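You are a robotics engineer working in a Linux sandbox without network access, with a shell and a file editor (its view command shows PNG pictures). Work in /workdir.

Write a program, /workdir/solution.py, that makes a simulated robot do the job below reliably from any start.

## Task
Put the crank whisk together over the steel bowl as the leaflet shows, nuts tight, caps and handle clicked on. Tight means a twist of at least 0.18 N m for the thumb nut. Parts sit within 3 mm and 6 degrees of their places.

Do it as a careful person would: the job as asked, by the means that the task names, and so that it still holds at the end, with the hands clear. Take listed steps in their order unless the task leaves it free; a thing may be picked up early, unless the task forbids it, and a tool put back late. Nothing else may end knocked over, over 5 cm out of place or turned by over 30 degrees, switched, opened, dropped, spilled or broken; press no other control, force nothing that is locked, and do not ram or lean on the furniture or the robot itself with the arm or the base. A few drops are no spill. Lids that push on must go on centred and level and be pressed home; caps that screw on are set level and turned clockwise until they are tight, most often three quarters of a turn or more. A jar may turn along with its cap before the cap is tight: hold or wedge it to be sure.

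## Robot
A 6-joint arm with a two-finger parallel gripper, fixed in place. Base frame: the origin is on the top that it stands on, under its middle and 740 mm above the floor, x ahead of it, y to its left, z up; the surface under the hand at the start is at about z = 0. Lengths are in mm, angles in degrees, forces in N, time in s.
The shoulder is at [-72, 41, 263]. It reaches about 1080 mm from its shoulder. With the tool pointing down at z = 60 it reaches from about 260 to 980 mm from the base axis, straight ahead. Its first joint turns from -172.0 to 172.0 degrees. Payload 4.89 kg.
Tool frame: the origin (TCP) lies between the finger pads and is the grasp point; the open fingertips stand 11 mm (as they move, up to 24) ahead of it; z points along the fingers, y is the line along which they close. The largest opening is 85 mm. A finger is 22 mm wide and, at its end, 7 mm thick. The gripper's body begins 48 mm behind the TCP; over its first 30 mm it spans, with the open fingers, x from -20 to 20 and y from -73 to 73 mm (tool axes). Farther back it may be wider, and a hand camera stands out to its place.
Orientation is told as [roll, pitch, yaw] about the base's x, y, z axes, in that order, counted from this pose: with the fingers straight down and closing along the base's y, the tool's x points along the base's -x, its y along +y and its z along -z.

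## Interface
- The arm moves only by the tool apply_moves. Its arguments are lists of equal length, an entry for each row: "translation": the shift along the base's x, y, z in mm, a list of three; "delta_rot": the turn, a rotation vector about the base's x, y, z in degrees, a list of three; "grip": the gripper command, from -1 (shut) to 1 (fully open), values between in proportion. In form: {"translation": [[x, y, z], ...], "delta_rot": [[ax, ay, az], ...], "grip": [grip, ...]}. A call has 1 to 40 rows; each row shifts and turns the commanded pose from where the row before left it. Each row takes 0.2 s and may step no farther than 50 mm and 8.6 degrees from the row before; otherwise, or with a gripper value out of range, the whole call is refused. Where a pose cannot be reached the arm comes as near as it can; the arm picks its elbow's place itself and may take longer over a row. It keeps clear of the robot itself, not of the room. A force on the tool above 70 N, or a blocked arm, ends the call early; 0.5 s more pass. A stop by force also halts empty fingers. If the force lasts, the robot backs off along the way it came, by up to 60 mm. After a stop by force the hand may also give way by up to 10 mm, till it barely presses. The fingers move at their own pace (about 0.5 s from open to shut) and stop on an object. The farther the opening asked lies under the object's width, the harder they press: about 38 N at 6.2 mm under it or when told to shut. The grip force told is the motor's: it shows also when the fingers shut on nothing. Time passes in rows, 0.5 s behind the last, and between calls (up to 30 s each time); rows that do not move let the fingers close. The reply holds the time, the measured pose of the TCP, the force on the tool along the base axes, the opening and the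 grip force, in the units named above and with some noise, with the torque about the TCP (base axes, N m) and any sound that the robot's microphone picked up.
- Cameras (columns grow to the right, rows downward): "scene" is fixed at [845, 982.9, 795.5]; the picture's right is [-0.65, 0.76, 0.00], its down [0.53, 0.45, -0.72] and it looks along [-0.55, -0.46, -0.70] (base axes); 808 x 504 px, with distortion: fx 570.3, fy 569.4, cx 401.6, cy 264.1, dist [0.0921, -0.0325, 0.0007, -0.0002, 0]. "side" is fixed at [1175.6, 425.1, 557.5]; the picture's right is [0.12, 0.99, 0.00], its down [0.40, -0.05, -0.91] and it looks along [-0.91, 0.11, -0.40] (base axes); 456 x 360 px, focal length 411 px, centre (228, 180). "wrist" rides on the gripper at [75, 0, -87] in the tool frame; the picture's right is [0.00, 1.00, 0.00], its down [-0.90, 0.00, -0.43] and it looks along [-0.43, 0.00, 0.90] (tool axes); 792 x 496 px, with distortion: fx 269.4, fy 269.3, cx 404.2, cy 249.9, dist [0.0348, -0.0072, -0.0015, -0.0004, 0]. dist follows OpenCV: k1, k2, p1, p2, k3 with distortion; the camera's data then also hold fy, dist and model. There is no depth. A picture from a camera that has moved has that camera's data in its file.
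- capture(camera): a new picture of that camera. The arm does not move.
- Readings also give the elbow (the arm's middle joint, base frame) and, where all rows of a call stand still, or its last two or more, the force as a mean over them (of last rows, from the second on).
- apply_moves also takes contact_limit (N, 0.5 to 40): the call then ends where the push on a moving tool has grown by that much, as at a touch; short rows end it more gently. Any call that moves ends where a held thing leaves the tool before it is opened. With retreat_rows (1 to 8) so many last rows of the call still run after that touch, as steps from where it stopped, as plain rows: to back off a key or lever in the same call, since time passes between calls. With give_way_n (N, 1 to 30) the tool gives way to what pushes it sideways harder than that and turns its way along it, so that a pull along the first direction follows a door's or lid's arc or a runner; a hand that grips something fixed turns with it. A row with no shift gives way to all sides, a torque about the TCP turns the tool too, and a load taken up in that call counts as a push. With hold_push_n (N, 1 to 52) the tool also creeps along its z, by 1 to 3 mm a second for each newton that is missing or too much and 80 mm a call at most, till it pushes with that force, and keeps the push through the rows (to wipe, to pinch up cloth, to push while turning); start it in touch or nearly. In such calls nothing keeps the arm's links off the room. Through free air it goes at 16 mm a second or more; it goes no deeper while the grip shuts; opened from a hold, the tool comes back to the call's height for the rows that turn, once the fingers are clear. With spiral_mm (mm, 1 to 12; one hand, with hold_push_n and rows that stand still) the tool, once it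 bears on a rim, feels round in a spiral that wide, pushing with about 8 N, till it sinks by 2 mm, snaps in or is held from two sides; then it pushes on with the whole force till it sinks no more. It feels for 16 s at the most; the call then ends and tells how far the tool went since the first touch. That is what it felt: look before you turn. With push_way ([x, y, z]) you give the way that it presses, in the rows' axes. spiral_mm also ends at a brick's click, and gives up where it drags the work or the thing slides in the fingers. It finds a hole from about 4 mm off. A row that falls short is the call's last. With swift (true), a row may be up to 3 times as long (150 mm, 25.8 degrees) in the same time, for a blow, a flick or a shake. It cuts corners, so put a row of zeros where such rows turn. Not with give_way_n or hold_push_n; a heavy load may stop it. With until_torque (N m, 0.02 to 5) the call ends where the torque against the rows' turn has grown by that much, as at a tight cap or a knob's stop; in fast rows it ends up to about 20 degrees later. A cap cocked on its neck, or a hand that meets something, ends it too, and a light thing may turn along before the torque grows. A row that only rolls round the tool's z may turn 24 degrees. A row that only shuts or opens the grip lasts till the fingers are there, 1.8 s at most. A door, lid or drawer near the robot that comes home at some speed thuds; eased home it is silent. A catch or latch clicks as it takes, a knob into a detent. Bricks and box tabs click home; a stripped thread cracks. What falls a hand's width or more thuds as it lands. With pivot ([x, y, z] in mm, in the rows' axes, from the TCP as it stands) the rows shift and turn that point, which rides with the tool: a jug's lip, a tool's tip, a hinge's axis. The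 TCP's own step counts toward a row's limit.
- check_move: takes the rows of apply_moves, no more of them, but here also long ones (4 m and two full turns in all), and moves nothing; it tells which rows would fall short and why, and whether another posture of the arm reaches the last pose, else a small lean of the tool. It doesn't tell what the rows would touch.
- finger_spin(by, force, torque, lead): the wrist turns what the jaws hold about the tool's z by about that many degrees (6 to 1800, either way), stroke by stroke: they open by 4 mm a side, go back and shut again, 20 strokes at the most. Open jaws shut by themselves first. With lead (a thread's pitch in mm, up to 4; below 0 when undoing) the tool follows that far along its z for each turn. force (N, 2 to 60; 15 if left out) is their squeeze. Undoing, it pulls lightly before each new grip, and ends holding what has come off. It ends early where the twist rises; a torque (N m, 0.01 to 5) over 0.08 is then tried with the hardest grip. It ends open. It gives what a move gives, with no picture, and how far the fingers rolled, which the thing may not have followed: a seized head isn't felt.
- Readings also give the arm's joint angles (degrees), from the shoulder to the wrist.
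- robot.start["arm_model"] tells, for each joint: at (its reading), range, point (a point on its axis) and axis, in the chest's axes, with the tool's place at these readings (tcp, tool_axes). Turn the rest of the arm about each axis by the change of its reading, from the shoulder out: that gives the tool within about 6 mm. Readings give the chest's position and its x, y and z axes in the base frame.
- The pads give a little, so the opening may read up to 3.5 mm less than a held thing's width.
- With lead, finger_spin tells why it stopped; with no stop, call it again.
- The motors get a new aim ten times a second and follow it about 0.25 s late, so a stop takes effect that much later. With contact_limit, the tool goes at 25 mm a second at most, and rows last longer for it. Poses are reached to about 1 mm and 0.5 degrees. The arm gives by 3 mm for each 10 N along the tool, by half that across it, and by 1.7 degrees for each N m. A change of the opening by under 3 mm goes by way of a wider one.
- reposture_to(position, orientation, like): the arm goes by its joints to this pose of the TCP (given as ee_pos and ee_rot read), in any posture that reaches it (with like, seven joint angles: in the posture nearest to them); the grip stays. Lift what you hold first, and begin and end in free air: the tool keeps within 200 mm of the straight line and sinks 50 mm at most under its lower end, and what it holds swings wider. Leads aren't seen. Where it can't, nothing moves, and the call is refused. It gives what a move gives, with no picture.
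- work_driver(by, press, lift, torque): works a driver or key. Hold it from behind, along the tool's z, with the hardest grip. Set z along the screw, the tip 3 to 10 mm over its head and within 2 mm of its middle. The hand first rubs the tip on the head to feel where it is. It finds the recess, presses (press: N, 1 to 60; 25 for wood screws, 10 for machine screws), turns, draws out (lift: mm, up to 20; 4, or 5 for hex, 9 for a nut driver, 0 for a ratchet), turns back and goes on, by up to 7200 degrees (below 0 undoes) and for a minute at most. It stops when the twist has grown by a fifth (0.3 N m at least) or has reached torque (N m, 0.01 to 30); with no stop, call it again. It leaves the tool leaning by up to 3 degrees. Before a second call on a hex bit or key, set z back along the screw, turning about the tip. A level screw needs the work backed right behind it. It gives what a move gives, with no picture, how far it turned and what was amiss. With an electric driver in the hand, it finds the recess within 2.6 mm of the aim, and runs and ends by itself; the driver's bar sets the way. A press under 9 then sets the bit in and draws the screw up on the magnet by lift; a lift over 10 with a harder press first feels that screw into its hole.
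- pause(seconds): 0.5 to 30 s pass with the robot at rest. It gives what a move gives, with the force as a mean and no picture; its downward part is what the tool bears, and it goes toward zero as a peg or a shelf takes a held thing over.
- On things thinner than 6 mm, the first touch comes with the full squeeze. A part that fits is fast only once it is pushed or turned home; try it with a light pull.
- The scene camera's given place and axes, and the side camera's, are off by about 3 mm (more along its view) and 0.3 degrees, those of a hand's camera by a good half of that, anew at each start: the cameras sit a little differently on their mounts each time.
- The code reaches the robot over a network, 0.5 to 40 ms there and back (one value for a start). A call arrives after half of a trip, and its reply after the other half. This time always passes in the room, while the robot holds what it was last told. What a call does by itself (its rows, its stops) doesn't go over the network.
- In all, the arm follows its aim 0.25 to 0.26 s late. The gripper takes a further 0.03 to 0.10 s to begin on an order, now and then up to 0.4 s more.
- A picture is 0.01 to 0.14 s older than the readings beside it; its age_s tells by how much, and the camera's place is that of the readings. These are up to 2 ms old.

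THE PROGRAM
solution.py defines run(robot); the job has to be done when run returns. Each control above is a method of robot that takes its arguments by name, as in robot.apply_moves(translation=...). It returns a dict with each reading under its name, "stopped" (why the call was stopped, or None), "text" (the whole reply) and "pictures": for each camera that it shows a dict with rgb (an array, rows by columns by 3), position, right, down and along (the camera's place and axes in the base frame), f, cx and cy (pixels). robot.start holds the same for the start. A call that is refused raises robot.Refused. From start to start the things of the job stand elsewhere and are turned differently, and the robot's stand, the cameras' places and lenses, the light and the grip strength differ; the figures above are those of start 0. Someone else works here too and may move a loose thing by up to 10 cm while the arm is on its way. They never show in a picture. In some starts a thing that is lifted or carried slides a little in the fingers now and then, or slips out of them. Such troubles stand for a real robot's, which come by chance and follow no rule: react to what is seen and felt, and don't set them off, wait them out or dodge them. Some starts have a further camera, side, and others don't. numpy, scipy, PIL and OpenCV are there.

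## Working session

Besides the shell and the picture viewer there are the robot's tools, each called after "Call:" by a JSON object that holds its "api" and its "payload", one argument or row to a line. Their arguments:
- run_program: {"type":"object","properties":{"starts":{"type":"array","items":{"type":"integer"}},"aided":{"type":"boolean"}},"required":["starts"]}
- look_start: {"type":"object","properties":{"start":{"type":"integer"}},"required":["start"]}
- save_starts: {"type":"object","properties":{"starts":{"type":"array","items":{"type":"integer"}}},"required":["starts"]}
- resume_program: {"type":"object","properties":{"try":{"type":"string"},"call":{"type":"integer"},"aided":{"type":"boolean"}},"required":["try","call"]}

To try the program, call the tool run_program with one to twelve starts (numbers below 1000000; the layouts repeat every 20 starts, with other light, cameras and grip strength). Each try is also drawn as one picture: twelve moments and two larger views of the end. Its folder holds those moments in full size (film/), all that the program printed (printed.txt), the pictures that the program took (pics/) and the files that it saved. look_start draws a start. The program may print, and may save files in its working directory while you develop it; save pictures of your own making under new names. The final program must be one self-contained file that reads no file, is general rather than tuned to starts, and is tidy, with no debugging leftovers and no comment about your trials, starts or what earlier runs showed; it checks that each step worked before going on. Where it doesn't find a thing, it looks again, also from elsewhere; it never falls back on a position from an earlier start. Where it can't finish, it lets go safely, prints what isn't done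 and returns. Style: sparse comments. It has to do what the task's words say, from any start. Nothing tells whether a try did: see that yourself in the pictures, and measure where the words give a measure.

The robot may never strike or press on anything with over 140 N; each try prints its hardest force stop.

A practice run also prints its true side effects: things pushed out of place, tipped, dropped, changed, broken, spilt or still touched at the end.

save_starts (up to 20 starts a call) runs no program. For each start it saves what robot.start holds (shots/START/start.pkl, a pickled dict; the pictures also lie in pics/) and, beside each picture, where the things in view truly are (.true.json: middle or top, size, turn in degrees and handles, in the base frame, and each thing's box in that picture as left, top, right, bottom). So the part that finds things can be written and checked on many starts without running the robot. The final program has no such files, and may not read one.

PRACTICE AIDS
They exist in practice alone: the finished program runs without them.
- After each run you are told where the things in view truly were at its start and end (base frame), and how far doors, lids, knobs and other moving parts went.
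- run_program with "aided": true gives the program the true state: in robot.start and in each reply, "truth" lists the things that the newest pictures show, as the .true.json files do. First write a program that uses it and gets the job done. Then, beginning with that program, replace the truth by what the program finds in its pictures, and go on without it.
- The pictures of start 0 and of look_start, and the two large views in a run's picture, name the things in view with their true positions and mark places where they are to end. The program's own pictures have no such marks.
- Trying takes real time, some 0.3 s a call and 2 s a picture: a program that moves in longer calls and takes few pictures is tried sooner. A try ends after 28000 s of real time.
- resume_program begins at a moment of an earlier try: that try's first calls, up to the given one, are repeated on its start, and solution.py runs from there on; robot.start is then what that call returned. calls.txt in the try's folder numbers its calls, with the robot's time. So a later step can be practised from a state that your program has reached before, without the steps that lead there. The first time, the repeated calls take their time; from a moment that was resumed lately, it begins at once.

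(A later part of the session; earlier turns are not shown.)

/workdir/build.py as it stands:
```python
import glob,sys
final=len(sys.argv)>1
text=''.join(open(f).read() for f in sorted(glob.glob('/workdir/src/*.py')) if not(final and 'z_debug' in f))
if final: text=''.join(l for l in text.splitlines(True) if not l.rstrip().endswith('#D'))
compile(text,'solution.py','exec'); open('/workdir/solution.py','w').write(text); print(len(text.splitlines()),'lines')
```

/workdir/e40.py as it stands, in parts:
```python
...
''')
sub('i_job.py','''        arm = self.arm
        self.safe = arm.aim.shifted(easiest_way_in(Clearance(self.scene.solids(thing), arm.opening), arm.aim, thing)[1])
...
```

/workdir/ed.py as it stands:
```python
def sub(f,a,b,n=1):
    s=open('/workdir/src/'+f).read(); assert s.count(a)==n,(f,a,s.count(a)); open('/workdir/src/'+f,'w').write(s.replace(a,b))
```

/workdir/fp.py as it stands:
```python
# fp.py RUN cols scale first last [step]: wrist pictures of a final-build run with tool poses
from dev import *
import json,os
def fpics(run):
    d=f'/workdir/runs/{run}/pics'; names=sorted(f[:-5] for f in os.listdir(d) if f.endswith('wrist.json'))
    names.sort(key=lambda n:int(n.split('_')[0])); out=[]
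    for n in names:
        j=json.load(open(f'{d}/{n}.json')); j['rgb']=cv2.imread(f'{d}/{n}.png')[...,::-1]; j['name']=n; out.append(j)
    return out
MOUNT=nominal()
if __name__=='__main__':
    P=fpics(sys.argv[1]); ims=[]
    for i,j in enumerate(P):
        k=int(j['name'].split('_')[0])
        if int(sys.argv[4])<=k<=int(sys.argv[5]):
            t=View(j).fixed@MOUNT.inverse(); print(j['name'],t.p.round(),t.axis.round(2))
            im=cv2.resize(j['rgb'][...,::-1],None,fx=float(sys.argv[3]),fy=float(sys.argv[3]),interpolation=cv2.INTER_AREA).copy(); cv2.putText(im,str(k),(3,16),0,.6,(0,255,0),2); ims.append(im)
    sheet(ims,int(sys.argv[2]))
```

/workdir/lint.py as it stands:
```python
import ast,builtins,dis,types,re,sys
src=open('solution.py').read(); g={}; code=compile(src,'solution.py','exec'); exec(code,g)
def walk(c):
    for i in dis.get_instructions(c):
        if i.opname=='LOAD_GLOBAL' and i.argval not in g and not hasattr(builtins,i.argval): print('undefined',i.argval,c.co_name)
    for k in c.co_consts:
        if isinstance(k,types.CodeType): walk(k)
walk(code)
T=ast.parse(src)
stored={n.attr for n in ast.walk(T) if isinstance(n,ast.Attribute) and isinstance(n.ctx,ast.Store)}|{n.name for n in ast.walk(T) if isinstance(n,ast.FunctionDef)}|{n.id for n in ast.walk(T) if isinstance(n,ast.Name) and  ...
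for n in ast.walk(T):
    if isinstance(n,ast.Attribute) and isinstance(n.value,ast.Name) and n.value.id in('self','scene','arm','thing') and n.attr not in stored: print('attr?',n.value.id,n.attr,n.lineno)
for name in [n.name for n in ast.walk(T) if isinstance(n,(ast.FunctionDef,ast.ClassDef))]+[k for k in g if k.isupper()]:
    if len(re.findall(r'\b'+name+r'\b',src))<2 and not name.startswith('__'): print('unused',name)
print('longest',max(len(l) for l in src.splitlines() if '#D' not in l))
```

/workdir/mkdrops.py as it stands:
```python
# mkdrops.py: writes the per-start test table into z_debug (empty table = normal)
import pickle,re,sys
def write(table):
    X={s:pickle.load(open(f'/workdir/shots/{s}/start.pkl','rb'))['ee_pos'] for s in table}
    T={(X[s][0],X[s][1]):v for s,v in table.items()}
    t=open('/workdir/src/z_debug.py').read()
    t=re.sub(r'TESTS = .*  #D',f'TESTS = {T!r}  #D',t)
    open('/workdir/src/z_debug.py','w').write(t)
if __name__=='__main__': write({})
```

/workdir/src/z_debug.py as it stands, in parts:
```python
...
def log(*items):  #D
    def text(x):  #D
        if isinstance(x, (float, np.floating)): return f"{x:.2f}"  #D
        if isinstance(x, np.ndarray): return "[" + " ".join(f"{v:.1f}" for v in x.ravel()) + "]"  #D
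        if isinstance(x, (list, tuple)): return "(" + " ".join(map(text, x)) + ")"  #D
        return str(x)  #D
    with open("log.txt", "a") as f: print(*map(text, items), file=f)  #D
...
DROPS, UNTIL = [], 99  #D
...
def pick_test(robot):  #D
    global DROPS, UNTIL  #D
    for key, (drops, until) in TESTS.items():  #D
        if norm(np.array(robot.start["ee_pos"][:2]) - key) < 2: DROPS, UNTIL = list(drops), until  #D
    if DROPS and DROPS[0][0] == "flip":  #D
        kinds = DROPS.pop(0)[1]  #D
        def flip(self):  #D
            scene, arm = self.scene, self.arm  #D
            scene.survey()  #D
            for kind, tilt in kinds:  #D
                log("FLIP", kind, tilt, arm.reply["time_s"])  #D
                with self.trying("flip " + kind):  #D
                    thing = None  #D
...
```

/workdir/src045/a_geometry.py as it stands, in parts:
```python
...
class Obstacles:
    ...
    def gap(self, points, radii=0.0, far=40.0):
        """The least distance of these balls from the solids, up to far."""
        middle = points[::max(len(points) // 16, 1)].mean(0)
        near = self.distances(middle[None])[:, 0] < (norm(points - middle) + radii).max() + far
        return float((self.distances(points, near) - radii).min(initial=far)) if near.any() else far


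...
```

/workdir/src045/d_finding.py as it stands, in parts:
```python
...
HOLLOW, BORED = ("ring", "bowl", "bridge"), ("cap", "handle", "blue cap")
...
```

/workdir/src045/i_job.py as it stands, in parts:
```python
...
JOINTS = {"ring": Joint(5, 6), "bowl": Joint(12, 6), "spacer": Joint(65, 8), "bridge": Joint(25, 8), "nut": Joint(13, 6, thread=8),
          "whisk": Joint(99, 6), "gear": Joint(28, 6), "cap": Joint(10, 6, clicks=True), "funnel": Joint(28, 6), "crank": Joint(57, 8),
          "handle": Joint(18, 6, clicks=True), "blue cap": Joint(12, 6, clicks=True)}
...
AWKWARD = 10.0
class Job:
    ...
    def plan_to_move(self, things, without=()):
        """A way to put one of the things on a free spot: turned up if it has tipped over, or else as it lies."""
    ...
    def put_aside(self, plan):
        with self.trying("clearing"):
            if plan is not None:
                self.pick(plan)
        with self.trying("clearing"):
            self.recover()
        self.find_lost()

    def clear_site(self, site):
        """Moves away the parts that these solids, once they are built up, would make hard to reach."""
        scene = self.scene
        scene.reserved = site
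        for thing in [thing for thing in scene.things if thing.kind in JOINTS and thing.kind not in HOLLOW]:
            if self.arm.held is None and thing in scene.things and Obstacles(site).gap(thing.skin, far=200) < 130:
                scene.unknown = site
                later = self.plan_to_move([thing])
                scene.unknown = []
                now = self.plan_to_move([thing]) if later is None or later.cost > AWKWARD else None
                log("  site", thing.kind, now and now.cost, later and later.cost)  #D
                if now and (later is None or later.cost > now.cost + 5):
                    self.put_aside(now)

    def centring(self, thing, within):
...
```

View /workdir/v/a.png

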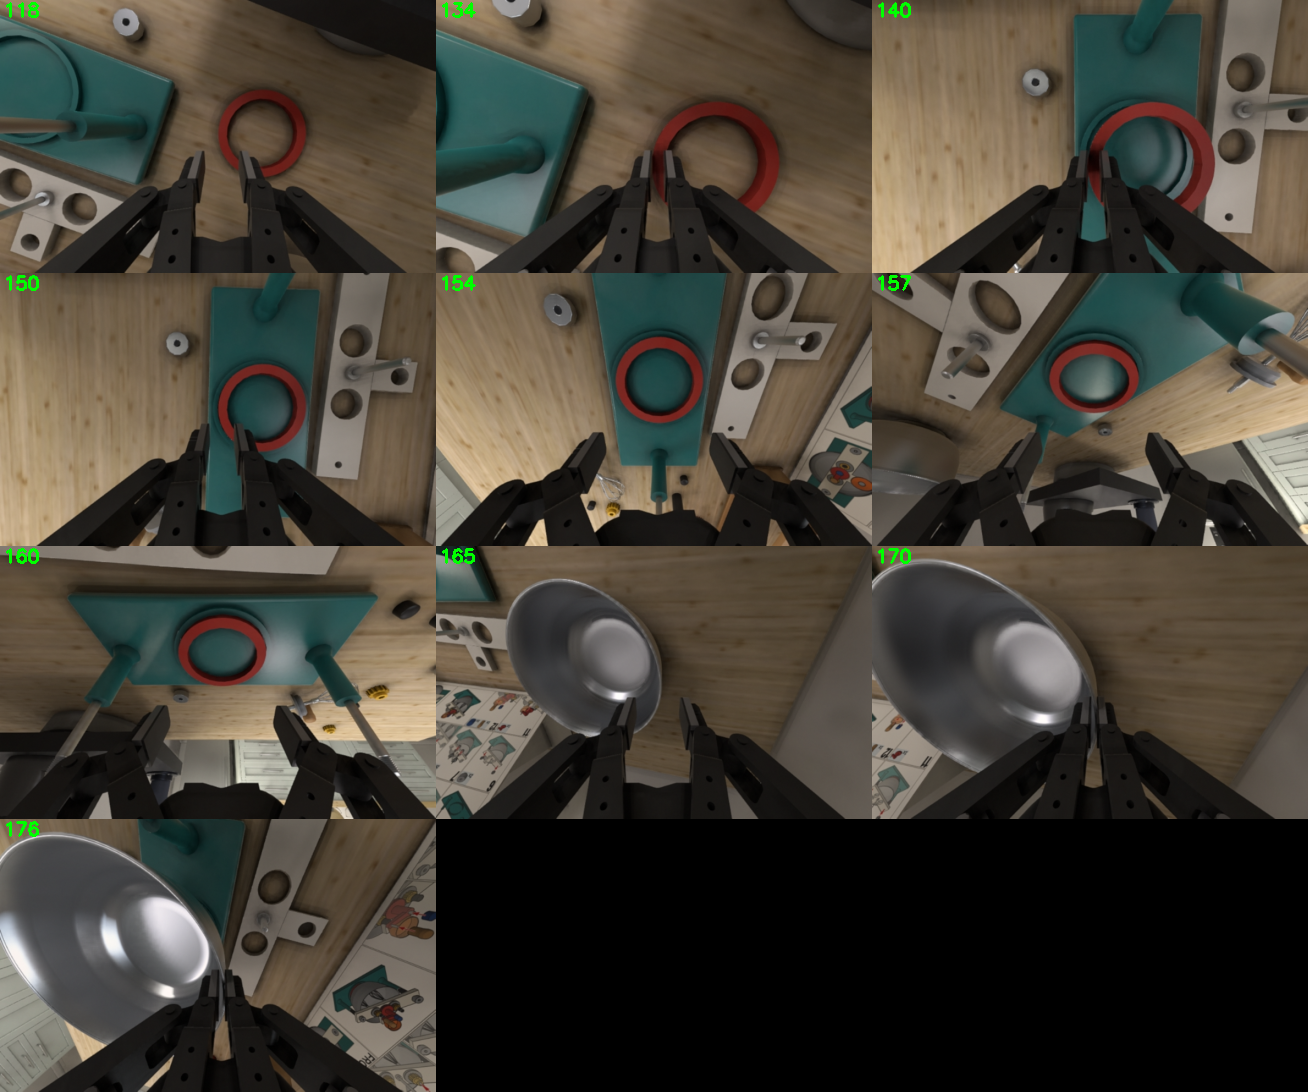

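```bash
cd /workdir; sed -n 76,112p runs/045_start131/calls.txt | tr '\n' ';'; python3 fp.py 045_start131 3 0.55 85 107; cat > e3.py <<'E'
from ed import sub
sub('i_job.py','''    def clear_site(self, site):
        """Moves away the parts that these solids, once they are built up, would make hard to reach."""
        scene = self.scene
        scene.reserved = site
        for thing in [thing for thing in scene.things if thing.kind in JOINTS and thing.kind not in HOLLOW]:
            if self.arm.held is None and thing in scene.things and Obstacles(site).gap(thing.skin, far=200) < 130:
                scene.unknown = site
                later = self.plan_to_move([thing])
                scene.unknown = []
                now = self.plan_to_move([thing]) if later is None or later.cost > AWKWARD else None
                log("  site", thing.kind, now and now.cost, later and later.cost)  #D
                if now and (later is None or later.cost > now.cost + 5):
                    self.put_aside(now)
''','''    def plan_to_forestall(self, thing, site):
        """A way to move a part now, if the solids of the site would make that much harder later."""
        self.scene.unknown = site
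        later = self.plan_to_move([thing])
        self.scene.unknown = []
        now = self.plan_to_move([thing]) if later is None or later.cost > AWKWARD else None
        log("  site", thing.kind, now and now.cost, later and later.cost)  #D
        return now if now and (later is None or later.cost > now.cost + 5) else None

    def clear_site(self, site):
        """Moves away the parts that these solids, once they are built up, would make hard to reach."""
        scene = self.scene
        scene.reserved = site
        for attempt in range(3):
            noted = len(self.setbacks)
            for thing in [thing for thing in scene.things if thing.kind in JOINTS and thing.kind not in HOLLOW]:
                near = self.arm.held is None and thing in scene.things and Obstacles(site).gap(thing.skin, far=200) < 130
                plan = near and self.plan_to_forestall(thing, site)
                if plan:
                    self.put_aside(plan)
            if len(self.setbacks) == noted:
                return
''')
sub('z_debug.py','''    if DROPS and DROPS[0][0] == "flip":  #D''','''    if DROPS and DROPS[0][0] == "stuck":  #D
        DROPS.pop(0); droops = Job.droops  #D
        def once(self, thing):  #D
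            Job.droops = droops  #D
            return True  #D
        Job.droops = once  #D
    if DROPS and DROPS[0][0] == "flip":  #D''')
import mkdrops
mkdrops.write({11:([("stuck",0,0)],1)})
E
python3 e3.py; python3 build.py; python3 -c "import solution"
```

```text
76 149.6 s apply_moves;77 149.6 s capture;78 150.4 s apply_moves;79 151.6 s apply_moves;80 152.5 s apply_moves;81 152.5 s check_move;82 154.6 s apply_moves;83 154.8 s check_move;84 158.0 s apply_moves;85 158.0 s capture;86 158.1 s check_move;87 161.8 s apply_moves;88 161.9 s capture;89 162.0 s check_move;90 164.9 s apply_moves;91 164.9 s capture;92 165.1 s check_move;93 169.8 s apply_moves;94 169.8 s capture;95 173.3 s check_move;96 178.0 s apply_moves;97 178.0 s check_move;98 178.1 s capture;99 178.9 s apply_moves;100 182.6 s apply_moves;101 183.3 s apply_moves;102 184.1 s apply_moves;103 184.8 s apply_moves;104 185.5 s apply_moves;105 186.2 s apply_moves;106 187.0 s apply_moves;107 187.7 s apply_moves;108 188.4 s apply_moves;109 189.2 s apply_moves;110 189.9 s apply_moves;111 190.8 s apply_moves;112 190.8 s capture;085_wrist [ 381. -785.  128.] [ 0.3   0.3  -0.91]
090_wrist [ 192. -267.   95.] [-0.13  0.05 -0.99]
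095_wrist [ 184. -265.   30.] [-0.13  0.05 -0.99]
104_wrist [ 316. -472.  121.] [ 0.  0. -1.]
107_wrist [ 294. -447.  122.] [-0.   -0.42 -0.91]
2530 lines
```

View /workdir/v/a.png

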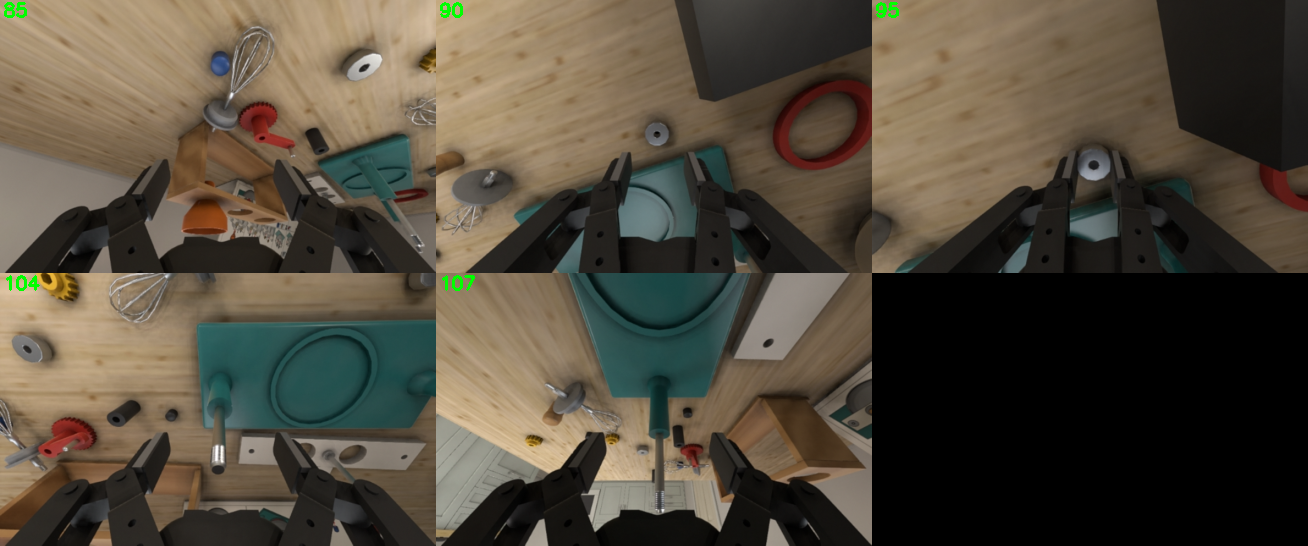

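Call:
{"api": "run_program", "payload": {
  "starts": [11],
  "aided": true
}}

```text
start 11: the program ran to its end; ended at 237 s after 151 calls; force stops 0; side effects: none; picture: runs/046_start11/film.png
truly, at the start (base frame, mm): whisk stand middle [295.0, -345.0, 79.0], turned -90.0 degrees; bowl ring middle [248.0, -65.0, 6.0], turned -66.0 degrees; footed steel bowl middle [450.0, 30.0, 52.0], turned 91.0 degrees; gear bridge middle [444.0, -294.0, 37.0], turned -92.0 degrees; spacer middle [335.0, -605.0, 20.0], turned 98.0 degrees; wire whisk middle [187.0, -521.0, 22.0], turned 29.0 degrees; small gear middle [17.0, -647.0, 9.0], turned 17.0 degrees; spacer middle [284.0, -877.0, 20.0], turned 76.0 degrees; wire whisk middle [373.0, -775.0, 22.0], turned -66.0 degrees; small gear middle [192.0, -640.0, 9.0], turned -151.0 degrees; crank gear middle [376.0, -691.0, 32.0], turned 111.0 degrees; sugar funnel middle [480.0, -716.0, 116.0], turned -93.0 degrees; thumb nut middle [182.0, -263.0, 8.0], turned -124.0 degrees; spindle cap middle [145.0, -628.0, 7.0], turned 49.0 degrees; thumb nut middle [256.0, -696.0, 8.0], turned -68.0 degrees; spindle cap middle [346.0, -547.0, 7.0], turned -180.0 degrees
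truly, at the end (base frame, mm): whisk stand middle [295.0, -345.0, 79.0], turned -90.0 degrees; bowl ring middle [296.0, -345.0, 24.0], turned -176.0 degrees; footed steel bowl middle [450.0, 30.0, 52.0], turned 91.0 degrees; gear bridge middle [444.0, -294.0, 37.0], turned -92.0 degrees; spacer middle [335.0, -605.0, 20.0], turned 98.0 degrees; wire whisk middle [187.0, -521.0, 22.0], turned 29.0 degrees; small gear middle [17.0, -647.0, 9.0], turned 17.0 degrees; spacer middle [284.0, -877.0, 20.0], turned 76.0 degrees; wire whisk middle [373.0, -775.0, 22.0], turned -66.0 degrees; small gear middle [192.0, -640.0, 9.0], turned -151.0 degrees; crank gear middle [376.0, -691.0, 32.0], turned 111.0 degrees; sugar funnel middle [480.0, -716.0, 116.0], turned -93.0 degrees; thumb nut middle [595.0, 198.0, 8.0], turned 85.0 degrees; spindle cap middle [145.0, -628.0, 7.0], turned 49.0 degrees; thumb nut middle [256.0, -696.0, 8.0], turned -68.0 degrees; spindle cap middle [346.0, -547.0, 7.0], turned -180.0 degrees
Stopped, as the test ends here. Not built in: bowl, spacer, spacer, bridge, nut, nut, whisk, whisk, gear, gear, cap, cap, funnel, crank, handle, blue cap.
Setbacks on the way: clearing: it does not come up freely.
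```

```bash
cd /workdir; python3 mkdrops.py; python3 build.py final; python3 lint.py; cp solution.py final_047.py; cp -r src src047; diff final_045.py solution.py; grep -n "#D\|log(\|pickle\|open(\|truth\|TEST" solution.py; grep -n "#" solution.py | grep -v "# -----"
```

```text
2375 lines
longest 146
2309a2310,2317
>     def plan_to_forestall(self, thing, site):
>         """A way to move a part now, if the solids of the site would make that much harder later."""
>         self.scene.unknown = site
>         later = self.plan_to_move([thing])
>         self.scene.unknown = []
>         now = self.plan_to_move([thing]) if later is None or later.cost > AWKWARD else None
>         return now if now and (later is None or later.cost > now.cost + 5) else None
> 
2314,2321c2322,2330
<         for thing in [thing for thing in scene.things if thing.kind in JOINTS and thing.kind not in HOLLOW]:
<             if self.arm.held is None and thing in scene.things and Obstacles(site).gap(thing.skin, far=200) < 130:
<                 scene.unknown = site
<                 later = self.plan_to_move([thing])
<                 scene.unknown = []
<                 now = self.plan_to_move([thing]) if later is None or later.cost > AWKWARD else None
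<                 if now and (later is None or later.cost > now.cost + 5):
<                     self.put_aside(now)
---
>         for attempt in range(3):
>             noted = len(self.setbacks)
>             for thing in [thing for thing in scene.things if thing.kind in JOINTS and thing.kind not in HOLLOW]:
>                 near = self.arm.held is None and thing in scene.things and Obstacles(site).gap(thing.skin, far=200) < 130
>                 plan = near and self.plan_to_forestall(thing, site)
>                 if plan:
>                     self.put_aside(plan)
>             if len(self.setbacks) == noted:
>                 return
556:    r, g, b = np.log(cv2.GaussianBlur(rgb.astype(np.float32), (0, 0), 0.6) + 6).transpose(2, 0, 1)
696:            inner, outer = (np.log(sample(view.rgb, view.project(pose.out(centres + r * circle(10)))).mean(-1) + 6) for r in (1, 5.2))
1110:        self.misses, self.fallen = [], set()  # parts that were not where they were taken to be; kinds that may have tumbled
1522:# A grip gives the tool in the part's axes; one that costs MAKESHIFT or more is only good for moving the part aside.
1861:# How far over its seat a part first meets its host, the push that seats it, and the way it must still be screwed down.
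1878:        self.mishaps = (Trouble, robot.Refused, ValueError, IndexError)  # the last two: a fit to poor pictures may break down
1879:        self.grip, self.lay, self.plainness = None, None, 0.0  # of the held part: how it is held, how it lay, how well it was seen
```

Call:
{"api": "run_program", "payload": {
  "starts": [180,181,182,183,184,185,186,187,188,189]
}}

```text
start 180: the program ran to its end; ended at 1260 s after 660 calls; force stops 0; side effects: none; picture: runs/047_start180/film.png
truly, at the start (base frame, mm): whisk stand middle [120.0, 401.0, 79.0], turned 154.0 degrees; bowl ring middle [-64.0, 214.0, 6.0], turned 73.0 degrees; footed steel bowl middle [-244.0, 371.0, 52.0], turned 45.0 degrees; gear bridge middle [-39.0, 614.0, 37.0], turned -137.0 degrees; spacer middle [373.0, 611.0, 20.0], turned -81.0 degrees; wire whisk middle [290.0, 931.0, 64.0], turned 105.0 degrees; small gear middle [467.0, 806.0, 9.0], turned -117.0 degrees; spacer middle [229.0, 706.0, 20.0], turned -165.0 degrees; wire whisk middle [279.0, 566.0, 22.0], turned -30.0 degrees; small gear middle [225.0, 968.0, 9.0], turned 141.0 degrees; crank gear middle [123.0, 908.0, 32.0], turned 35.0 degrees; sugar funnel middle [233.0, 877.0, 116.0], turned 45.0 degrees; thumb nut middle [427.0, 398.0, 8.0], turned 140.0 degrees; spindle cap middle [267.0, 761.0, 7.0], turned -104.0 degrees; thumb nut middle [198.0, 609.0, 8.0], turned 144.0 degrees; spindle cap middle [272.0, 629.0, 7.0], turned 9.0 degrees
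truly, at the end (base frame, mm): whisk stand middle [120.0, 399.0, 79.0], turned 153.0 degrees; bowl ring middle [119.0, 400.0, 24.0], turned 94.0 degrees; footed steel bowl middle [120.0, 400.0, 70.0], turned -49.0 degrees; gear bridge middle [132.0, 424.0, 169.0], turned -27.0 degrees; spacer middle [234.0, 343.0, 113.0], turned -112.0 degrees; wire whisk middle [156.0, 381.0, 111.0], turned -137.0 degrees; small gear middle [82.0, 419.0, 158.0], turned -28.0 degrees; spacer middle [6.0, 457.0, 113.0], turned -146.0 degrees; wire whisk middle [82.0, 419.0, 111.0], turned -84.0 degrees; small gear middle [157.0, 382.0, 158.0], turned -80.0 degrees; crank gear middle [133.0, 393.0, 181.0], turned -25.0 degrees; sugar funnel middle [148.0, 457.0, 148.0], turned 20.0 degrees; thumb nut middle [234.0, 342.0, 153.0], turned 127.0 degrees; spindle cap middle [156.0, 381.0, 175.0], turned 120.0 degrees; thumb nut middle [5.0, 457.0, 153.0], turned 168.0 degrees; spindle cap middle [82.0, 419.0, 175.0], turned 88.0 degrees

start 181: the program ran to its end; ended at 1233 s after 651 calls; force stops 0; side effects: none; picture: runs/047_start181/film.png
truly, at the start (base frame, mm): whisk stand middle [381.0, 290.0, 79.0], turned 4.0 degrees; bowl ring middle [129.0, 258.0, 6.0], turned -16.0 degrees; footed steel bowl middle [-3.0, 488.0, 52.0], turned -82.0 degrees; gear bridge middle [406.0, 442.0, 37.0], turned 0.0 degrees; spacer middle [650.0, 277.0, 20.0], turned 160.0 degrees; wire whisk middle [801.0, 324.0, 22.0], turned -142.0 degrees; small gear middle [839.0, 535.0, 9.0], turned -117.0 degrees; spacer middle [657.0, 331.0, 20.0], turned -90.0 degrees; wire whisk middle [798.0, 219.0, 22.0], turned -115.0 degrees; small gear middle [588.0, 288.0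, 9.0], turned 159.0 degrees; crank gear middle [767.0, 193.0, 32.0], turned 47.0 degrees; sugar funnel middle [785.0, 455.0, 116.0], turned 0.0 degrees; thumb nut middle [715.0, 542.0, 8.0], turned 179.0 degrees; spindle cap middle [592.0, 197.0, 7.0], turned -68.0 degrees; thumb nut middle [610.0, 376.0, 8.0], turned -114.0 degrees; spindle cap middle [874.0, 329.0, 7.0], turned 29.0 degrees
truly, at the end (base frame, mm): whisk stand middle [381.0, 289.0, 79.0], turned 4.0 degrees; bowl ring middle [381.0, 288.0, 24.0], turned -10.0 degrees; footed steel bowl middle [380.0, 289.0, 70.0], turned -147.0 degrees; gear bridge middle [380.0, 317.0, 169.0], turned 4.0 degrees; spacer middle [509.0, 297.0, 113.0], turned -179.0 degrees; wire whisk middle [339.0, 288.0, 111.0], turned -137.0 degrees; small gear middle [424.0, 292.0, 158.0], turned 124.0 degrees; spacer middle [253.0, 281.0, 113.0], turned -157.0 degrees; wire whisk middle [424.0, 292.0, 111.0], turned -127.0 degrees; small gear middle [339.0, 288.0, 158.0], turned 32.0 degrees; crank gear middle [396.0, 291.0, 181.0], turned 5.0 degrees; sugar funnel middle [378.0, 354.0, 148.0], turned 64.0 degrees; thumb nut middle [509.0, 298.0, 153.0], turned -93.0 degrees; spindle cap middle [339.0, 288.0, 175.0], turned -45.0 degrees; thumb nut middle [253.0, 281.0, 153.0], turned -32.0 degrees; spindle cap middle [424.0, 292.0, 175.0], turned 33.0 degrees

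start 182: the program ran to its end; ended at 276 s after 176 calls; force stops 0; side effects: none; picture: runs/047_start182/film.png
truly, at the start (base frame, mm): whisk stand middle [383.0, -97.0, 79.0], turned 58.0 degrees; bowl ring middle [213.0, 101.0, 6.0], turned -71.0 degrees; footed steel bowl middle [381.0, 300.0, 52.0], turned 44.0 degrees; gear bridge middle [592.0, 49.0, 37.0], turned -43.0 degrees; spacer middle [648.0, -159.0, 20.0], turned -173.0 degrees; wire whisk middle [597.0, -169.0, 22.0], turned 148.0 degrees; small gear middle [944.0, -116.0, 9.0], turned 112.0 degrees; spacer middle [667.0, -432.0, 20.0], turned -135.0 degrees; wire whisk middle [850.0, -284.0, 26.0], turned 9.0 degrees; small gear middle [750.0, -463.0, 9.0], turned 92.0 degrees; crank gear middle [656.0, -264.0, 32.0], turned -14.0 degrees; sugar funnel middle [865.0, -236.0, 116.0], turned -40.0 degrees; thumb nut middle [675.0, -516.0, 8.0], turned -35.0 degrees; spindle cap middle [701.0, -399.0, 7.0], turned 125.0 degrees; thumb nut middle [921.0, -403.0, 8.0], turned -130.0 degrees; spindle cap middle [415.0, -418.0, 7.0], turned -74.0 degrees
truly, at the end (base frame, mm): whisk stand middle [383.0, -97.0, 79.0], turned 58.0 degrees; bowl ring middle [139.0, 111.0, 6.0], turned -72.0 degrees; footed steel bowl middle [381.0, 300.0, 52.0], turned 44.0 degrees; gear bridge middle [592.0, 49.0, 37.0], turned -43.0 degrees; spacer middle [648.0, -159.0, 20.0], turned -173.0 degrees; wire whisk middle [597.0, -169.0, 22.0], turned 148.0 degrees; small gear middle [944.0, -116.0, 9.0], turned 112.0 degrees; spacer middle [667.0, -432.0, 20.0], turned -135.0 degrees; wire whisk middle [850.0, -284.0, 26.0], turned 9.0 degrees; small gear middle [750.0, -463.0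, 9.0], turned 92.0 degrees; crank gear middle [656.0, -264.0, 32.0], turned -14.0 degrees; sugar funnel middle [865.0, -236.0, 116.0], turned -40.0 degrees; thumb nut middle [675.0, -516.0, 8.0], turned -35.0 degrees; spindle cap middle [701.0, -399.0, 7.0], turned 125.0 degrees; thumb nut middle [921.0, -403.0, 8.0], turned -130.0 degrees; spindle cap middle [415.0, -418.0, 7.0], turned -74.0 degrees
Stopped, as the ring is not to be found. Not built in: ring, bowl, spacer, spacer, bridge, nut, nut, whisk, whisk, gear, gear, cap, cap, funnel, crank, handle, blue cap.
Setbacks on the way: ring: the grasp missed.

start 183: the program ran to its end; ended at 1311 s after 729 calls; force stops 0; side effects: none; picture: runs/047_start183/film.png
truly, at the start (base frame, mm): whisk stand middle [470.0, -81.0, 79.0], turned -45.0 degrees; bowl ring middle [286.0, 112.0, 6.0], turned -33.0 degrees; footed steel bowl middle [344.0, 379.0, 52.0], turned -55.0 degrees; gear bridge middle [571.0, 82.0, 37.0], turned -46.0 degrees; spacer middle [649.0, -178.0, 20.0], turned -143.0 degrees; wire whisk middle [875.0, -319.0, 22.0], turned -57.0 degrees; small gear middle [710.0, -234.0, 9.0], turned -52.0 degrees; spacer middle [628.0, -324.0, 20.0], turned -20.0 degrees; wire whisk middle [786.0, -429.0, 22.0], turned 149.0 degrees; small gear middle [620.0, -230.0, 9.0], turned -170.0 degrees; crank gear middle [407.0, -435.0, 32.0], turned 178.0 degrees; sugar funnel middle [831.0, -244.0, 116.0], turned -51.0 degrees; thumb nut middle [337.0, -224.0, 8.0], turned 2.0 degrees; spindle cap middle [570.0, -38.0, 7.0], turned 130.0 degrees; thumb nut middle [664.0, -410.0, 8.0], turned -14.0 degrees; spindle cap middle [492.0, -258.0, 7.0], turned 13.0 degrees
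truly, at the end (base frame, mm): whisk stand middle [470.0, -81.0, 79.0], turned -45.0 degrees; bowl ring middle [469.0, -81.0, 24.0], turned -22.0 degrees; footed steel bowl middle [469.0, -81.0, 70.0], turned -138.0 degrees; gear bridge middle [489.0, -62.0, 169.0], turned -45.0 degrees; spacer middle [379.0, 9.0, 113.0], turned 146.0 degrees; wire whisk middle [500.0, -111.0, 111.0], turned -94.0 degrees; small gear middle [500.0, -111.0, 158.0], turned 38.0 degrees; spacer middle [561.0, -171.0, 113.0], turned -11.0 degrees; wire whisk middle [439.0, -52.0, 111.0], turned 124.0 degrees; small gear middle [439.0, -52.0, 158.0], turned 51.0 degrees; crank gear middle [480.0, -92.0, 181.0], turned -44.0 degrees; sugar funnel middle [515.0, -37.0, 148.0], turned 9.0 degrees; thumb nut middle [379.0, 9.0, 153.0], turned -56.0 degrees; spindle cap middle [500.0, -111.0, 175.0], turned 49.0 degrees; thumb nut middle [560.0, -172.0, 153.0], turned -34.0 degrees; spindle cap middle [439.0, -52.0, 175.0], turned -77.0 degrees
Setbacks on the way: nut: the nut slipped out of the fingers; nut: the nut slipped out of the fingers.

start 184: the program ran to its end; ended at 1244 s after 674 calls; force stops 0; side effects: none; picture: runs/047_start184/film.png
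truly, at the start (base frame, mm): whisk stand middle [470.0, -59.0, 79.0], turned -49.0 degrees; bowl ring middle [279.0, 97.0, 6.0], turned -43.0 degrees; footed steel bowl middle [336.0, 368.0, 52.0], turned -116.0 degrees; gear bridge middle [576.0, 72.0, 37.0], turned -51.0 degrees; spacer middle [861.0, -372.0, 20.0], turned -75.0 degrees; wire whisk middle [903.0, -66.0, 22.0], turned -51.0 degrees; small gear middle [543.0, -512.0, 9.0], turned 74.0 degrees; spacer middle [961.0, -314.0, 20.0], turned 38.0 degrees; wire whisk middle [438.0, -349.0, 22.0], turned 31.0 degrees; small gear middle [775.0, -44.0, 9.0], turned -45.0 degrees; crank gear middle [643.0, -367.0, 32.0], turned 39.0 degrees; sugar funnel middle [868.0, -244.0, 116.0], turned -45.0 degrees; thumb nut middle [622.0, -236.0, 8.0], turned 106.0 degrees; spindle cap middle [424.0, -339.0, 7.0], turned 136.0 degrees; thumb nut middle [415.0, -260.0, 8.0], turned 164.0 degrees; spindle cap middle [393.0, -202.0, 7.0], turned 115.0 degrees
truly, at the end (base frame, mm): whisk stand middle [469.0, -59.0, 79.0], turned -49.0 degrees; bowl ring middle [470.0, -60.0, 24.0], turned -27.0 degrees; footed steel bowl middle [469.0, -59.0, 70.0], turned 171.0 degrees; gear bridge middle [490.0, -41.0, 169.0], turned -48.0 degrees; spacer middle [555.0, -155.0, 113.0], turned -50.0 degrees; wire whisk middle [497.0, -91.0, 111.0], turned 63.0 degrees; small gear middle [441.0, -27.0, 158.0], turned 66.0 degrees; spacer middle [385.0, 37.0, 113.0], turned -156.0 degrees; wire whisk middle [441.0, -27.0, 111.0], turned 139.0 degrees; small gear middle [497.0, -91.0, 158.0], turned -109.0 degrees; crank gear middle [479.0, -70.0, 181.0], turned -50.0 degrees; sugar funnel middle [517.0, -17.0, 148.0], turned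 12.0 degrees; thumb nut middle [554.0, -155.0, 153.0], turned 62.0 degrees; spindle cap middle [441.0, -27.0, 175.0], turned 162.0 degrees; thumb nut middle [384.0, 37.0, 153.0], turned -152.0 degrees; spindle cap middle [497.0, -91.0, 175.0], turned 21.0 degrees

start 185: the program ran to its end; ended at 1310 s after 740 calls; force stops 0; side effects: none; picture: runs/047_start185/film.png
truly, at the start (base frame, mm): whisk stand middle [415.0, -191.0, 79.0], turned 75.0 degrees; bowl ring middle [208.0, -35.0, 6.0], turned -51.0 degrees; footed steel bowl middle [361.0, 319.0, 52.0], turned 106.0 degrees; gear bridge middle [597.0, -19.0, 37.0], turned -44.0 degrees; spacer middle [925.0, -413.0, 20.0], turned 157.0 degrees; wire whisk middle [562.0, -386.0, 22.0], turned -54.0 degrees; small gear middle [708.0, -456.0, 9.0], turned 169.0 degrees; spacer middle [584.0, -337.0, 20.0], turned -71.0 degrees; wire whisk middle [778.0, -452.0, 22.0], turned 176.0 degrees; small gear middle [658.0, -505.0, 9.0], turned 66.0 degrees; crank gear middle [678.0, -318.0, 32.0], turned -46.0 degrees; sugar funnel middle [858.0, -309.0, 116.0], turned -59.0 degrees; thumb nut middle [607.0, -247.0, 8.0], turned -167.0 degrees; spindle cap middle [561.0, -411.0, 7.0], turned -50.0 degrees; thumb nut middle [884.0, -460.0, 8.0], turned -112.0 degrees; spindle cap middle [816.0, -538.0, 7.0], turned -154.0 degrees
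truly, at the end (base frame, mm): whisk stand middle [414.0, -191.0, 79.0], turned 75.0 degrees; bowl ring middle [413.0, -190.0, 24.0], turned -61.0 degrees; footed steel bowl middle [414.0, -191.0, 70.0], turned 16.0 degrees; gear bridge middle [441.0, -199.0, 169.0], turned -105.0 degrees; spacer middle [381.0, -315.0, 113.0], turned -144.0 degrees; wire whisk middle [425.0, -152.0, 111.0], turned -51.0 degrees; small gear middle [403.0, -232.0, 158.0], turned 118.0 degrees; spacer middle [448.0, -68.0, 113.0], turned -99.0 degrees; wire whisk middle [403.0, -232.0, 111.0], turned -6.0 degrees; small gear middle [425.0, -152.0, 158.0], turned 75.0 degrees; crank gear middle [411.0, -207.0, 181.0], turned -105.0 degrees; sugar funnel middle [477.0, -209.0, 148.0], turned -50.0 degrees; thumb nut middle [381.0, -315.0, 153.0], turned 161.0 degrees; spindle cap middle [425.0, -152.0, 175.0], turned -77.0 degrees; thumb nut middle [448.0, -68.0, 153.0], turned -125.0 degrees; spindle cap middle [403.0, -232.0, 175.0], turned 155.0 degrees
Setbacks on the way: bowl: it does not go in; crank: it is not where it was.

start 186: the program ran to its end; ended at 1211 s after 691 calls; force stops 0; side effects: none; picture: runs/047_start186/film.png
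truly, at the start (base frame, mm): whisk stand middle [462.0, -146.0, 79.0], turned -39.0 degrees; bowl ring middle [205.0, -40.0, 6.0], turned -55.0 degrees; footed steel bowl middle [358.0, 185.0, 52.0], turned -47.0 degrees; gear bridge middle [570.0, 0.0, 37.0], turned -42.0 degrees; spacer middle [441.0, -447.0, 20.0], turned -13.0 degrees; wire whisk middle [623.0, -479.0, 22.0], turned -45.0 degrees; small gear middle [687.0, -333.0, 9.0], turned -29.0 degrees; spacer middle [869.0, -487.0, 20.0], turned -32.0 degrees; wire whisk middle [780.0, -172.0, 64.0], turned -43.0 degrees; small gear middle [759.0, -359.0, 9.0], turned -2.0 degrees; crank gear middle [646.0, -278.0, 32.0], turned -122.0 degrees; sugar funnel middle [874.0, -286.0, 116.0], turned -30.0 degrees; thumb nut middle [767.0, -609.0, 8.0], turned -154.0 degrees; spindle cap middle [511.0, -365.0, 7.0], turned -96.0 degrees; thumb nut middle [476.0, -406.0, 8.0], turned 123.0 degrees; spindle cap middle [768.0, -440.0, 7.0], turned -113.0 degrees
truly, at the end (base frame, mm): whisk stand middle [462.0, -146.0, 79.0], turned -39.0 degrees; bowl ring middle [463.0, -145.0, 24.0], turned -71.0 degrees; footed steel bowl middle [464.0, -145.0, 70.0], turned -92.0 degrees; gear bridge middle [480.0, -125.0, 169.0], turned -39.0 degrees; spacer middle [562.0, -227.0, 113.0], turned 73.0 degrees; wire whisk middle [431.0, -119.0, 111.0], turned 14.0 degrees; small gear middle [431.0, -119.0, 158.0], turned -35.0 degrees; spacer middle [364.0, -65.0, 113.0], turned 94.0 degrees; wire whisk middle [496.0, -173.0, 111.0], turned -139.0 degrees; small gear middle [496.0, -173.0, 158.0], turned -66.0 degrees; crank gear middle [474.0, -156.0, 181.0], turned -38.0 degrees; sugar funnel middle [503.0, -98.0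, 148.0], turned 36.0 degrees; thumb nut middle [363.0, -65.0, 153.0], turned -30.0 degrees; spindle cap middle [496.0, -173.0, 175.0], turned -91.0 degrees; thumb nut middle [561.0, -227.0, 153.0], turned -175.0 degrees; spindle cap middle [431.0, -119.0, 175.0], turned -108.0 degrees

start 187: the program ran to its end; ended at 1598 s after 928 calls; force stops 0; side effects: none; picture: runs/047_start187/film.png
truly, at the start (base frame, mm): whisk stand middle [475.0, -142.0, 79.0], turned -45.0 degrees; bowl ring middle [221.0, -21.0, 6.0], turned -70.0 degrees; footed steel bowl middle [334.0, 196.0, 52.0], turned -44.0 degrees; gear bridge middle [579.0, -11.0, 37.0], turned -51.0 degrees; spacer middle [830.0, -159.0, 20.0], turned 58.0 degrees; wire whisk middle [982.0, -312.0, 22.0], turned 41.0 degrees; small gear middle [556.0, -602.0, 9.0], turned -154.0 degrees; spacer middle [782.0, -504.0, 20.0], turned 29.0 degrees; wire whisk middle [906.0, -243.0, 25.0], turned 160.0 degrees; small gear middle [554.0, -397.0, 9.0], turned 113.0 degrees; crank gear middle [705.0, -274.0, 32.0], turned -45.0 degrees; sugar funnel middle [859.0, -302.0, 116.0], turned -46.0 degrees; thumb nut middle [698.0, -435.0, 8.0], turned -171.0 degrees; spindle cap middle [672.0, -626.0, 7.0], turned 71.0 degrees; thumb nut middle [472.0, -306.0, 8.0], turned 31.0 degrees; spindle cap middle [799.0, -364.0, 7.0], turned 179.0 degrees
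truly, at the end (base frame, mm): whisk stand middle [475.0, -142.0, 79.0], turned -45.0 degrees; bowl ring middle [475.0, -141.0, 24.0], turned -111.0 degrees; footed steel bowl middle [475.0, -142.0, 70.0], turned -84.0 degrees; gear bridge middle [495.0, -123.0, 169.0], turned -45.0 degrees; spacer middle [385.0, -52.0, 113.0], turned 161.0 degrees; wire whisk middle [504.0, -172.0, 111.0], turned 142.0 degrees; small gear middle [446.0, -111.0, 158.0], turned -134.0 degrees; spacer middle [566.0, -233.0, 113.0], turned 35.0 degrees; wire whisk middle [446.0, -111.0, 111.0], turned 173.0 degrees; small gear middle [504.0, -172.0, 158.0], turned 129.0 degrees; crank gear middle [486.0, -153.0, 181.0], turned -45.0 degrees; sugar funnel middle [520.0, -97.0, 148.0], turned 15.0 degrees; thumb nut middle [384.0, -52.0, 153.0], turned 7.0 degrees; spindle cap middle [446.0, -111.0, 175.0], turned 87.0 degrees; thumb nut middle [565.0, -232.0, 153.0], turned -70.0 degrees; spindle cap middle [504.0, -172.0, 175.0], turned 89.0 degrees
Setbacks on the way: nut: the nut slipped out of the fingers; crank: it does not go in; crank: it has shifted in the fingers; crank: it is not where it was.

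start 188: the program ran to its end; ended at 1148 s after 624 calls; force stops 0; side effects: none; picture: runs/047_start188/film.png
truly, at the start (base frame, mm): whisk stand middle [424.0, 278.0, 79.0], turned -2.0 degrees; bowl ring middle [139.0, 298.0, 6.0], turned 31.0 degrees; footed steel bowl middle [56.0, 545.0, 52.0], turned -158.0 degrees; gear bridge middle [440.0, 469.0, 37.0], turned 0.0 degrees; spacer middle [902.0, 274.0, 20.0], turned 1.0 degrees; wire whisk middle [655.0, 455.0, 78.0], turned 0.0 degrees; small gear middle [910.0, 95.0, 9.0], turned 91.0 degrees; spacer middle [812.0, 269.0, 20.0], turned -97.0 degrees; wire whisk middle [843.0, 207.0, 22.0], turned 149.0 degrees; small gear middle [696.0, 196.0, 9.0], turned -178.0 degrees; crank gear middle [737.0, 360.0, 32.0], turned 7.0 degrees; sugar funnel middle [820.0, 454.0, 116.0], turned 0.0 degrees; thumb nut middle [422.0, 106.0, 8.0], turned -9.0 degrees; spindle cap middle [593.0, 144.0, 7.0], turned 117.0 degrees; thumb nut middle [715.0, 585.0, 8.0], turned -3.0 degrees; spindle cap middle [625.0, 313.0, 7.0], turned 69.0 degrees
truly, at the end (base frame, mm): whisk stand middle [422.0, 276.0, 79.0], turned -1.0 degrees; bowl ring middle [422.0, 277.0, 24.0], turned -1.0 degrees; footed steel bowl middle [421.0, 277.0, 70.0], turned 151.0 degrees; gear bridge middle [424.0, 303.0, 170.0], turned -1.0 degrees; spacer middle [294.0, 279.0, 113.0], turned 1.0 degrees; wire whisk middle [466.0, 275.0, 111.0], turned -21.0 degrees; small gear middle [466.0, 275.0, 158.0], turned 99.0 degrees; spacer middle [551.0, 273.0, 113.0], turned -48.0 degrees; wire whisk middle [382.0, 276.0, 111.0], turned 21.0 degrees; small gear middle [382.0, 276.0, 158.0], turned -170.0 degrees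; crank gear middle [438.0, 275.0, 181.0], turned 0.0 degrees; sugar funnel middle [425.0, 339.0, 149.0], turned 58.0 degrees; thumb nut middle [294.0, 279.0, 153.0], turned -55.0 degrees; spindle cap middle [382.0, 276.0, 175.0], turned 126.0 degrees; thumb nut middle [550.0, 273.0, 153.0], turned -22.0 degrees; spindle cap middle [466.0, 275.0, 175.0], turned 117.0 degrees

start 189: the program ran to its end; ended at 1295 s after 695 calls; force stops 0; side effects: none; picture: runs/047_start189/film.png
truly, at the start (base frame, mm): whisk stand middle [348.0, 44.0, 79.0], turned 89.0 degrees; bowl ring middle [190.0, 93.0, 6.0], turned 15.0 degrees; footed steel bowl middle [111.0, 316.0, 52.0], turned -173.0 degrees; gear bridge middle [427.0, 278.0, 37.0], turned -2.0 degrees; spacer middle [935.0, -20.0, 20.0], turned 0.0 degrees; wire whisk middle [835.0, 393.0, 23.0], turned -84.0 degrees; small gear middle [682.0, 191.0, 9.0], turned 53.0 degrees; spacer middle [598.0, 164.0, 20.0], turned 132.0 degrees; wire whisk middle [741.0, 89.0, 22.0], turned 4.0 degrees; small gear middle [785.0, 443.0, 9.0], turned 76.0 degrees; crank gear middle [499.0, 114.0, 32.0], turned -145.0 degrees; sugar funnel middle [832.0, 302.0, 116.0], turned 2.0 degrees; thumb nut middle [900.0, 111.0, 8.0], turned 166.0 degrees; spindle cap middle [709.0, 74.0, 7.0], turned -171.0 degrees; thumb nut middle [805.0, -102.0, 8.0], turned -151.0 degrees; spindle cap middle [651.0, -19.0, 7.0], turned -98.0 degrees
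truly, at the end (base frame, mm): whisk stand middle [345.0, 44.0, 79.0], turned 89.0 degrees; bowl ring middle [345.0, 43.0, 24.0], turned 14.0 degrees; footed steel bowl middle [345.0, 44.0, 70.0], turned 96.0 degrees; gear bridge middle [373.0, 43.0, 170.0], turned -91.0 degrees; spacer middle [347.0, 172.0, 113.0], turned 71.0 degrees; wire whisk middle [345.0, 1.0, 111.0], turned -150.0 degrees; small gear middle [345.0, 1.0, 158.0], turned -103.0 degrees; spacer middle [344.0, -85.0, 113.0], turned 60.0 degrees; wire whisk middle [347.0, 86.0, 111.0], turned 177.0 degrees; small gear middle [347.0, 86.0, 158.0], turned 165.0 degrees; crank gear middle [345.0, 28.0, 181.0], turned -91.0 degrees; sugar funnel middle [410.0, 43.0, 149.0], turned -20.0 degrees; thumb nut middle [347.0, 172.0, 153.0], turned 147.0 degrees; spindle cap middle [347.0, 86.0, 175.0], turned 129.0 degrees; thumb nut middle [344.0, -84.0, 153.0], turned 162.0 degrees; spindle cap middle [345.0, 1.0, 175.0], turned -159.0 degrees
Setbacks on the way: gear: the gear slipped out of the fingers; gear: the gear slipped out of the fingers; crank: it is not where it was.
```

```bash
cd /workdir; ls runs/047_start182/pics | grep png | cut -d. -f1 | tr '\n' ' '; python3 fp.py 047_start182 3 0.55 90 135
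```

```text
000_scene 000_side 000_wrist 005_wrist 008_wrist 012_wrist 015_wrist 016_scene 017_side 021_wrist 024_wrist 028_wrist 031_wrist 034_wrist 039_wrist 043_wrist 046_wrist 050_wrist 053_wrist 057_wrist 060_wrist 064_wrist 068_wrist 071_wrist 075_wrist 078_wrist 082_wrist 086_wrist 090_wrist 093_wrist 096_wrist 101_wrist 109_wrist 113_wrist 116_wrist 119_wrist 123_wrist 126_wrist 129_wrist 130_scene 131_side 135_wrist 138_wrist 141_wrist 145_wrist 148_wrist 151_wrist 154_wrist 158_wrist 162_wrist 165_wrist 168_wrist 171_wrist 172_scene 173_side 176_wrist 180_wrist 183_wrist 186_wrist 189_wrist 193_wrist 196_wrist 199_wrist 090_wrist [ 337. -186.  121.] [-0.3  -0.3  -0.91]
093_wrist [477.  26. 120.] [-0.3  -0.3  -0.91]
096_wrist [435.  27. 121.] [ 0.3  -0.3  -0.91]
101_wrist [238. 152.  94.] [-0.37 -0.03 -0.93]
109_wrist [162. 262. 213.] [-0.   -0.42 -0.91]
113_wrist [344. 130. 213.] [-0.3  -0.3  -0.91]
116_wrist [276.  50. 212.] [-0.42  0.   -0.91]
119_wrist [ 535. -100.  420.] [-0.08 -0.05 -1.  ]
123_wrist [535. -98. 420.] [ 0.05 -0.07 -1.  ]
126_wrist [535. -97. 419.] [ 0.07  0.04 -1.  ]
129_wrist [534. -98. 420.] [-0.05  0.07 -1.  ]
135_wrist [ 562. -610.  229.] [ 0.3   0.3  -0.91]
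```

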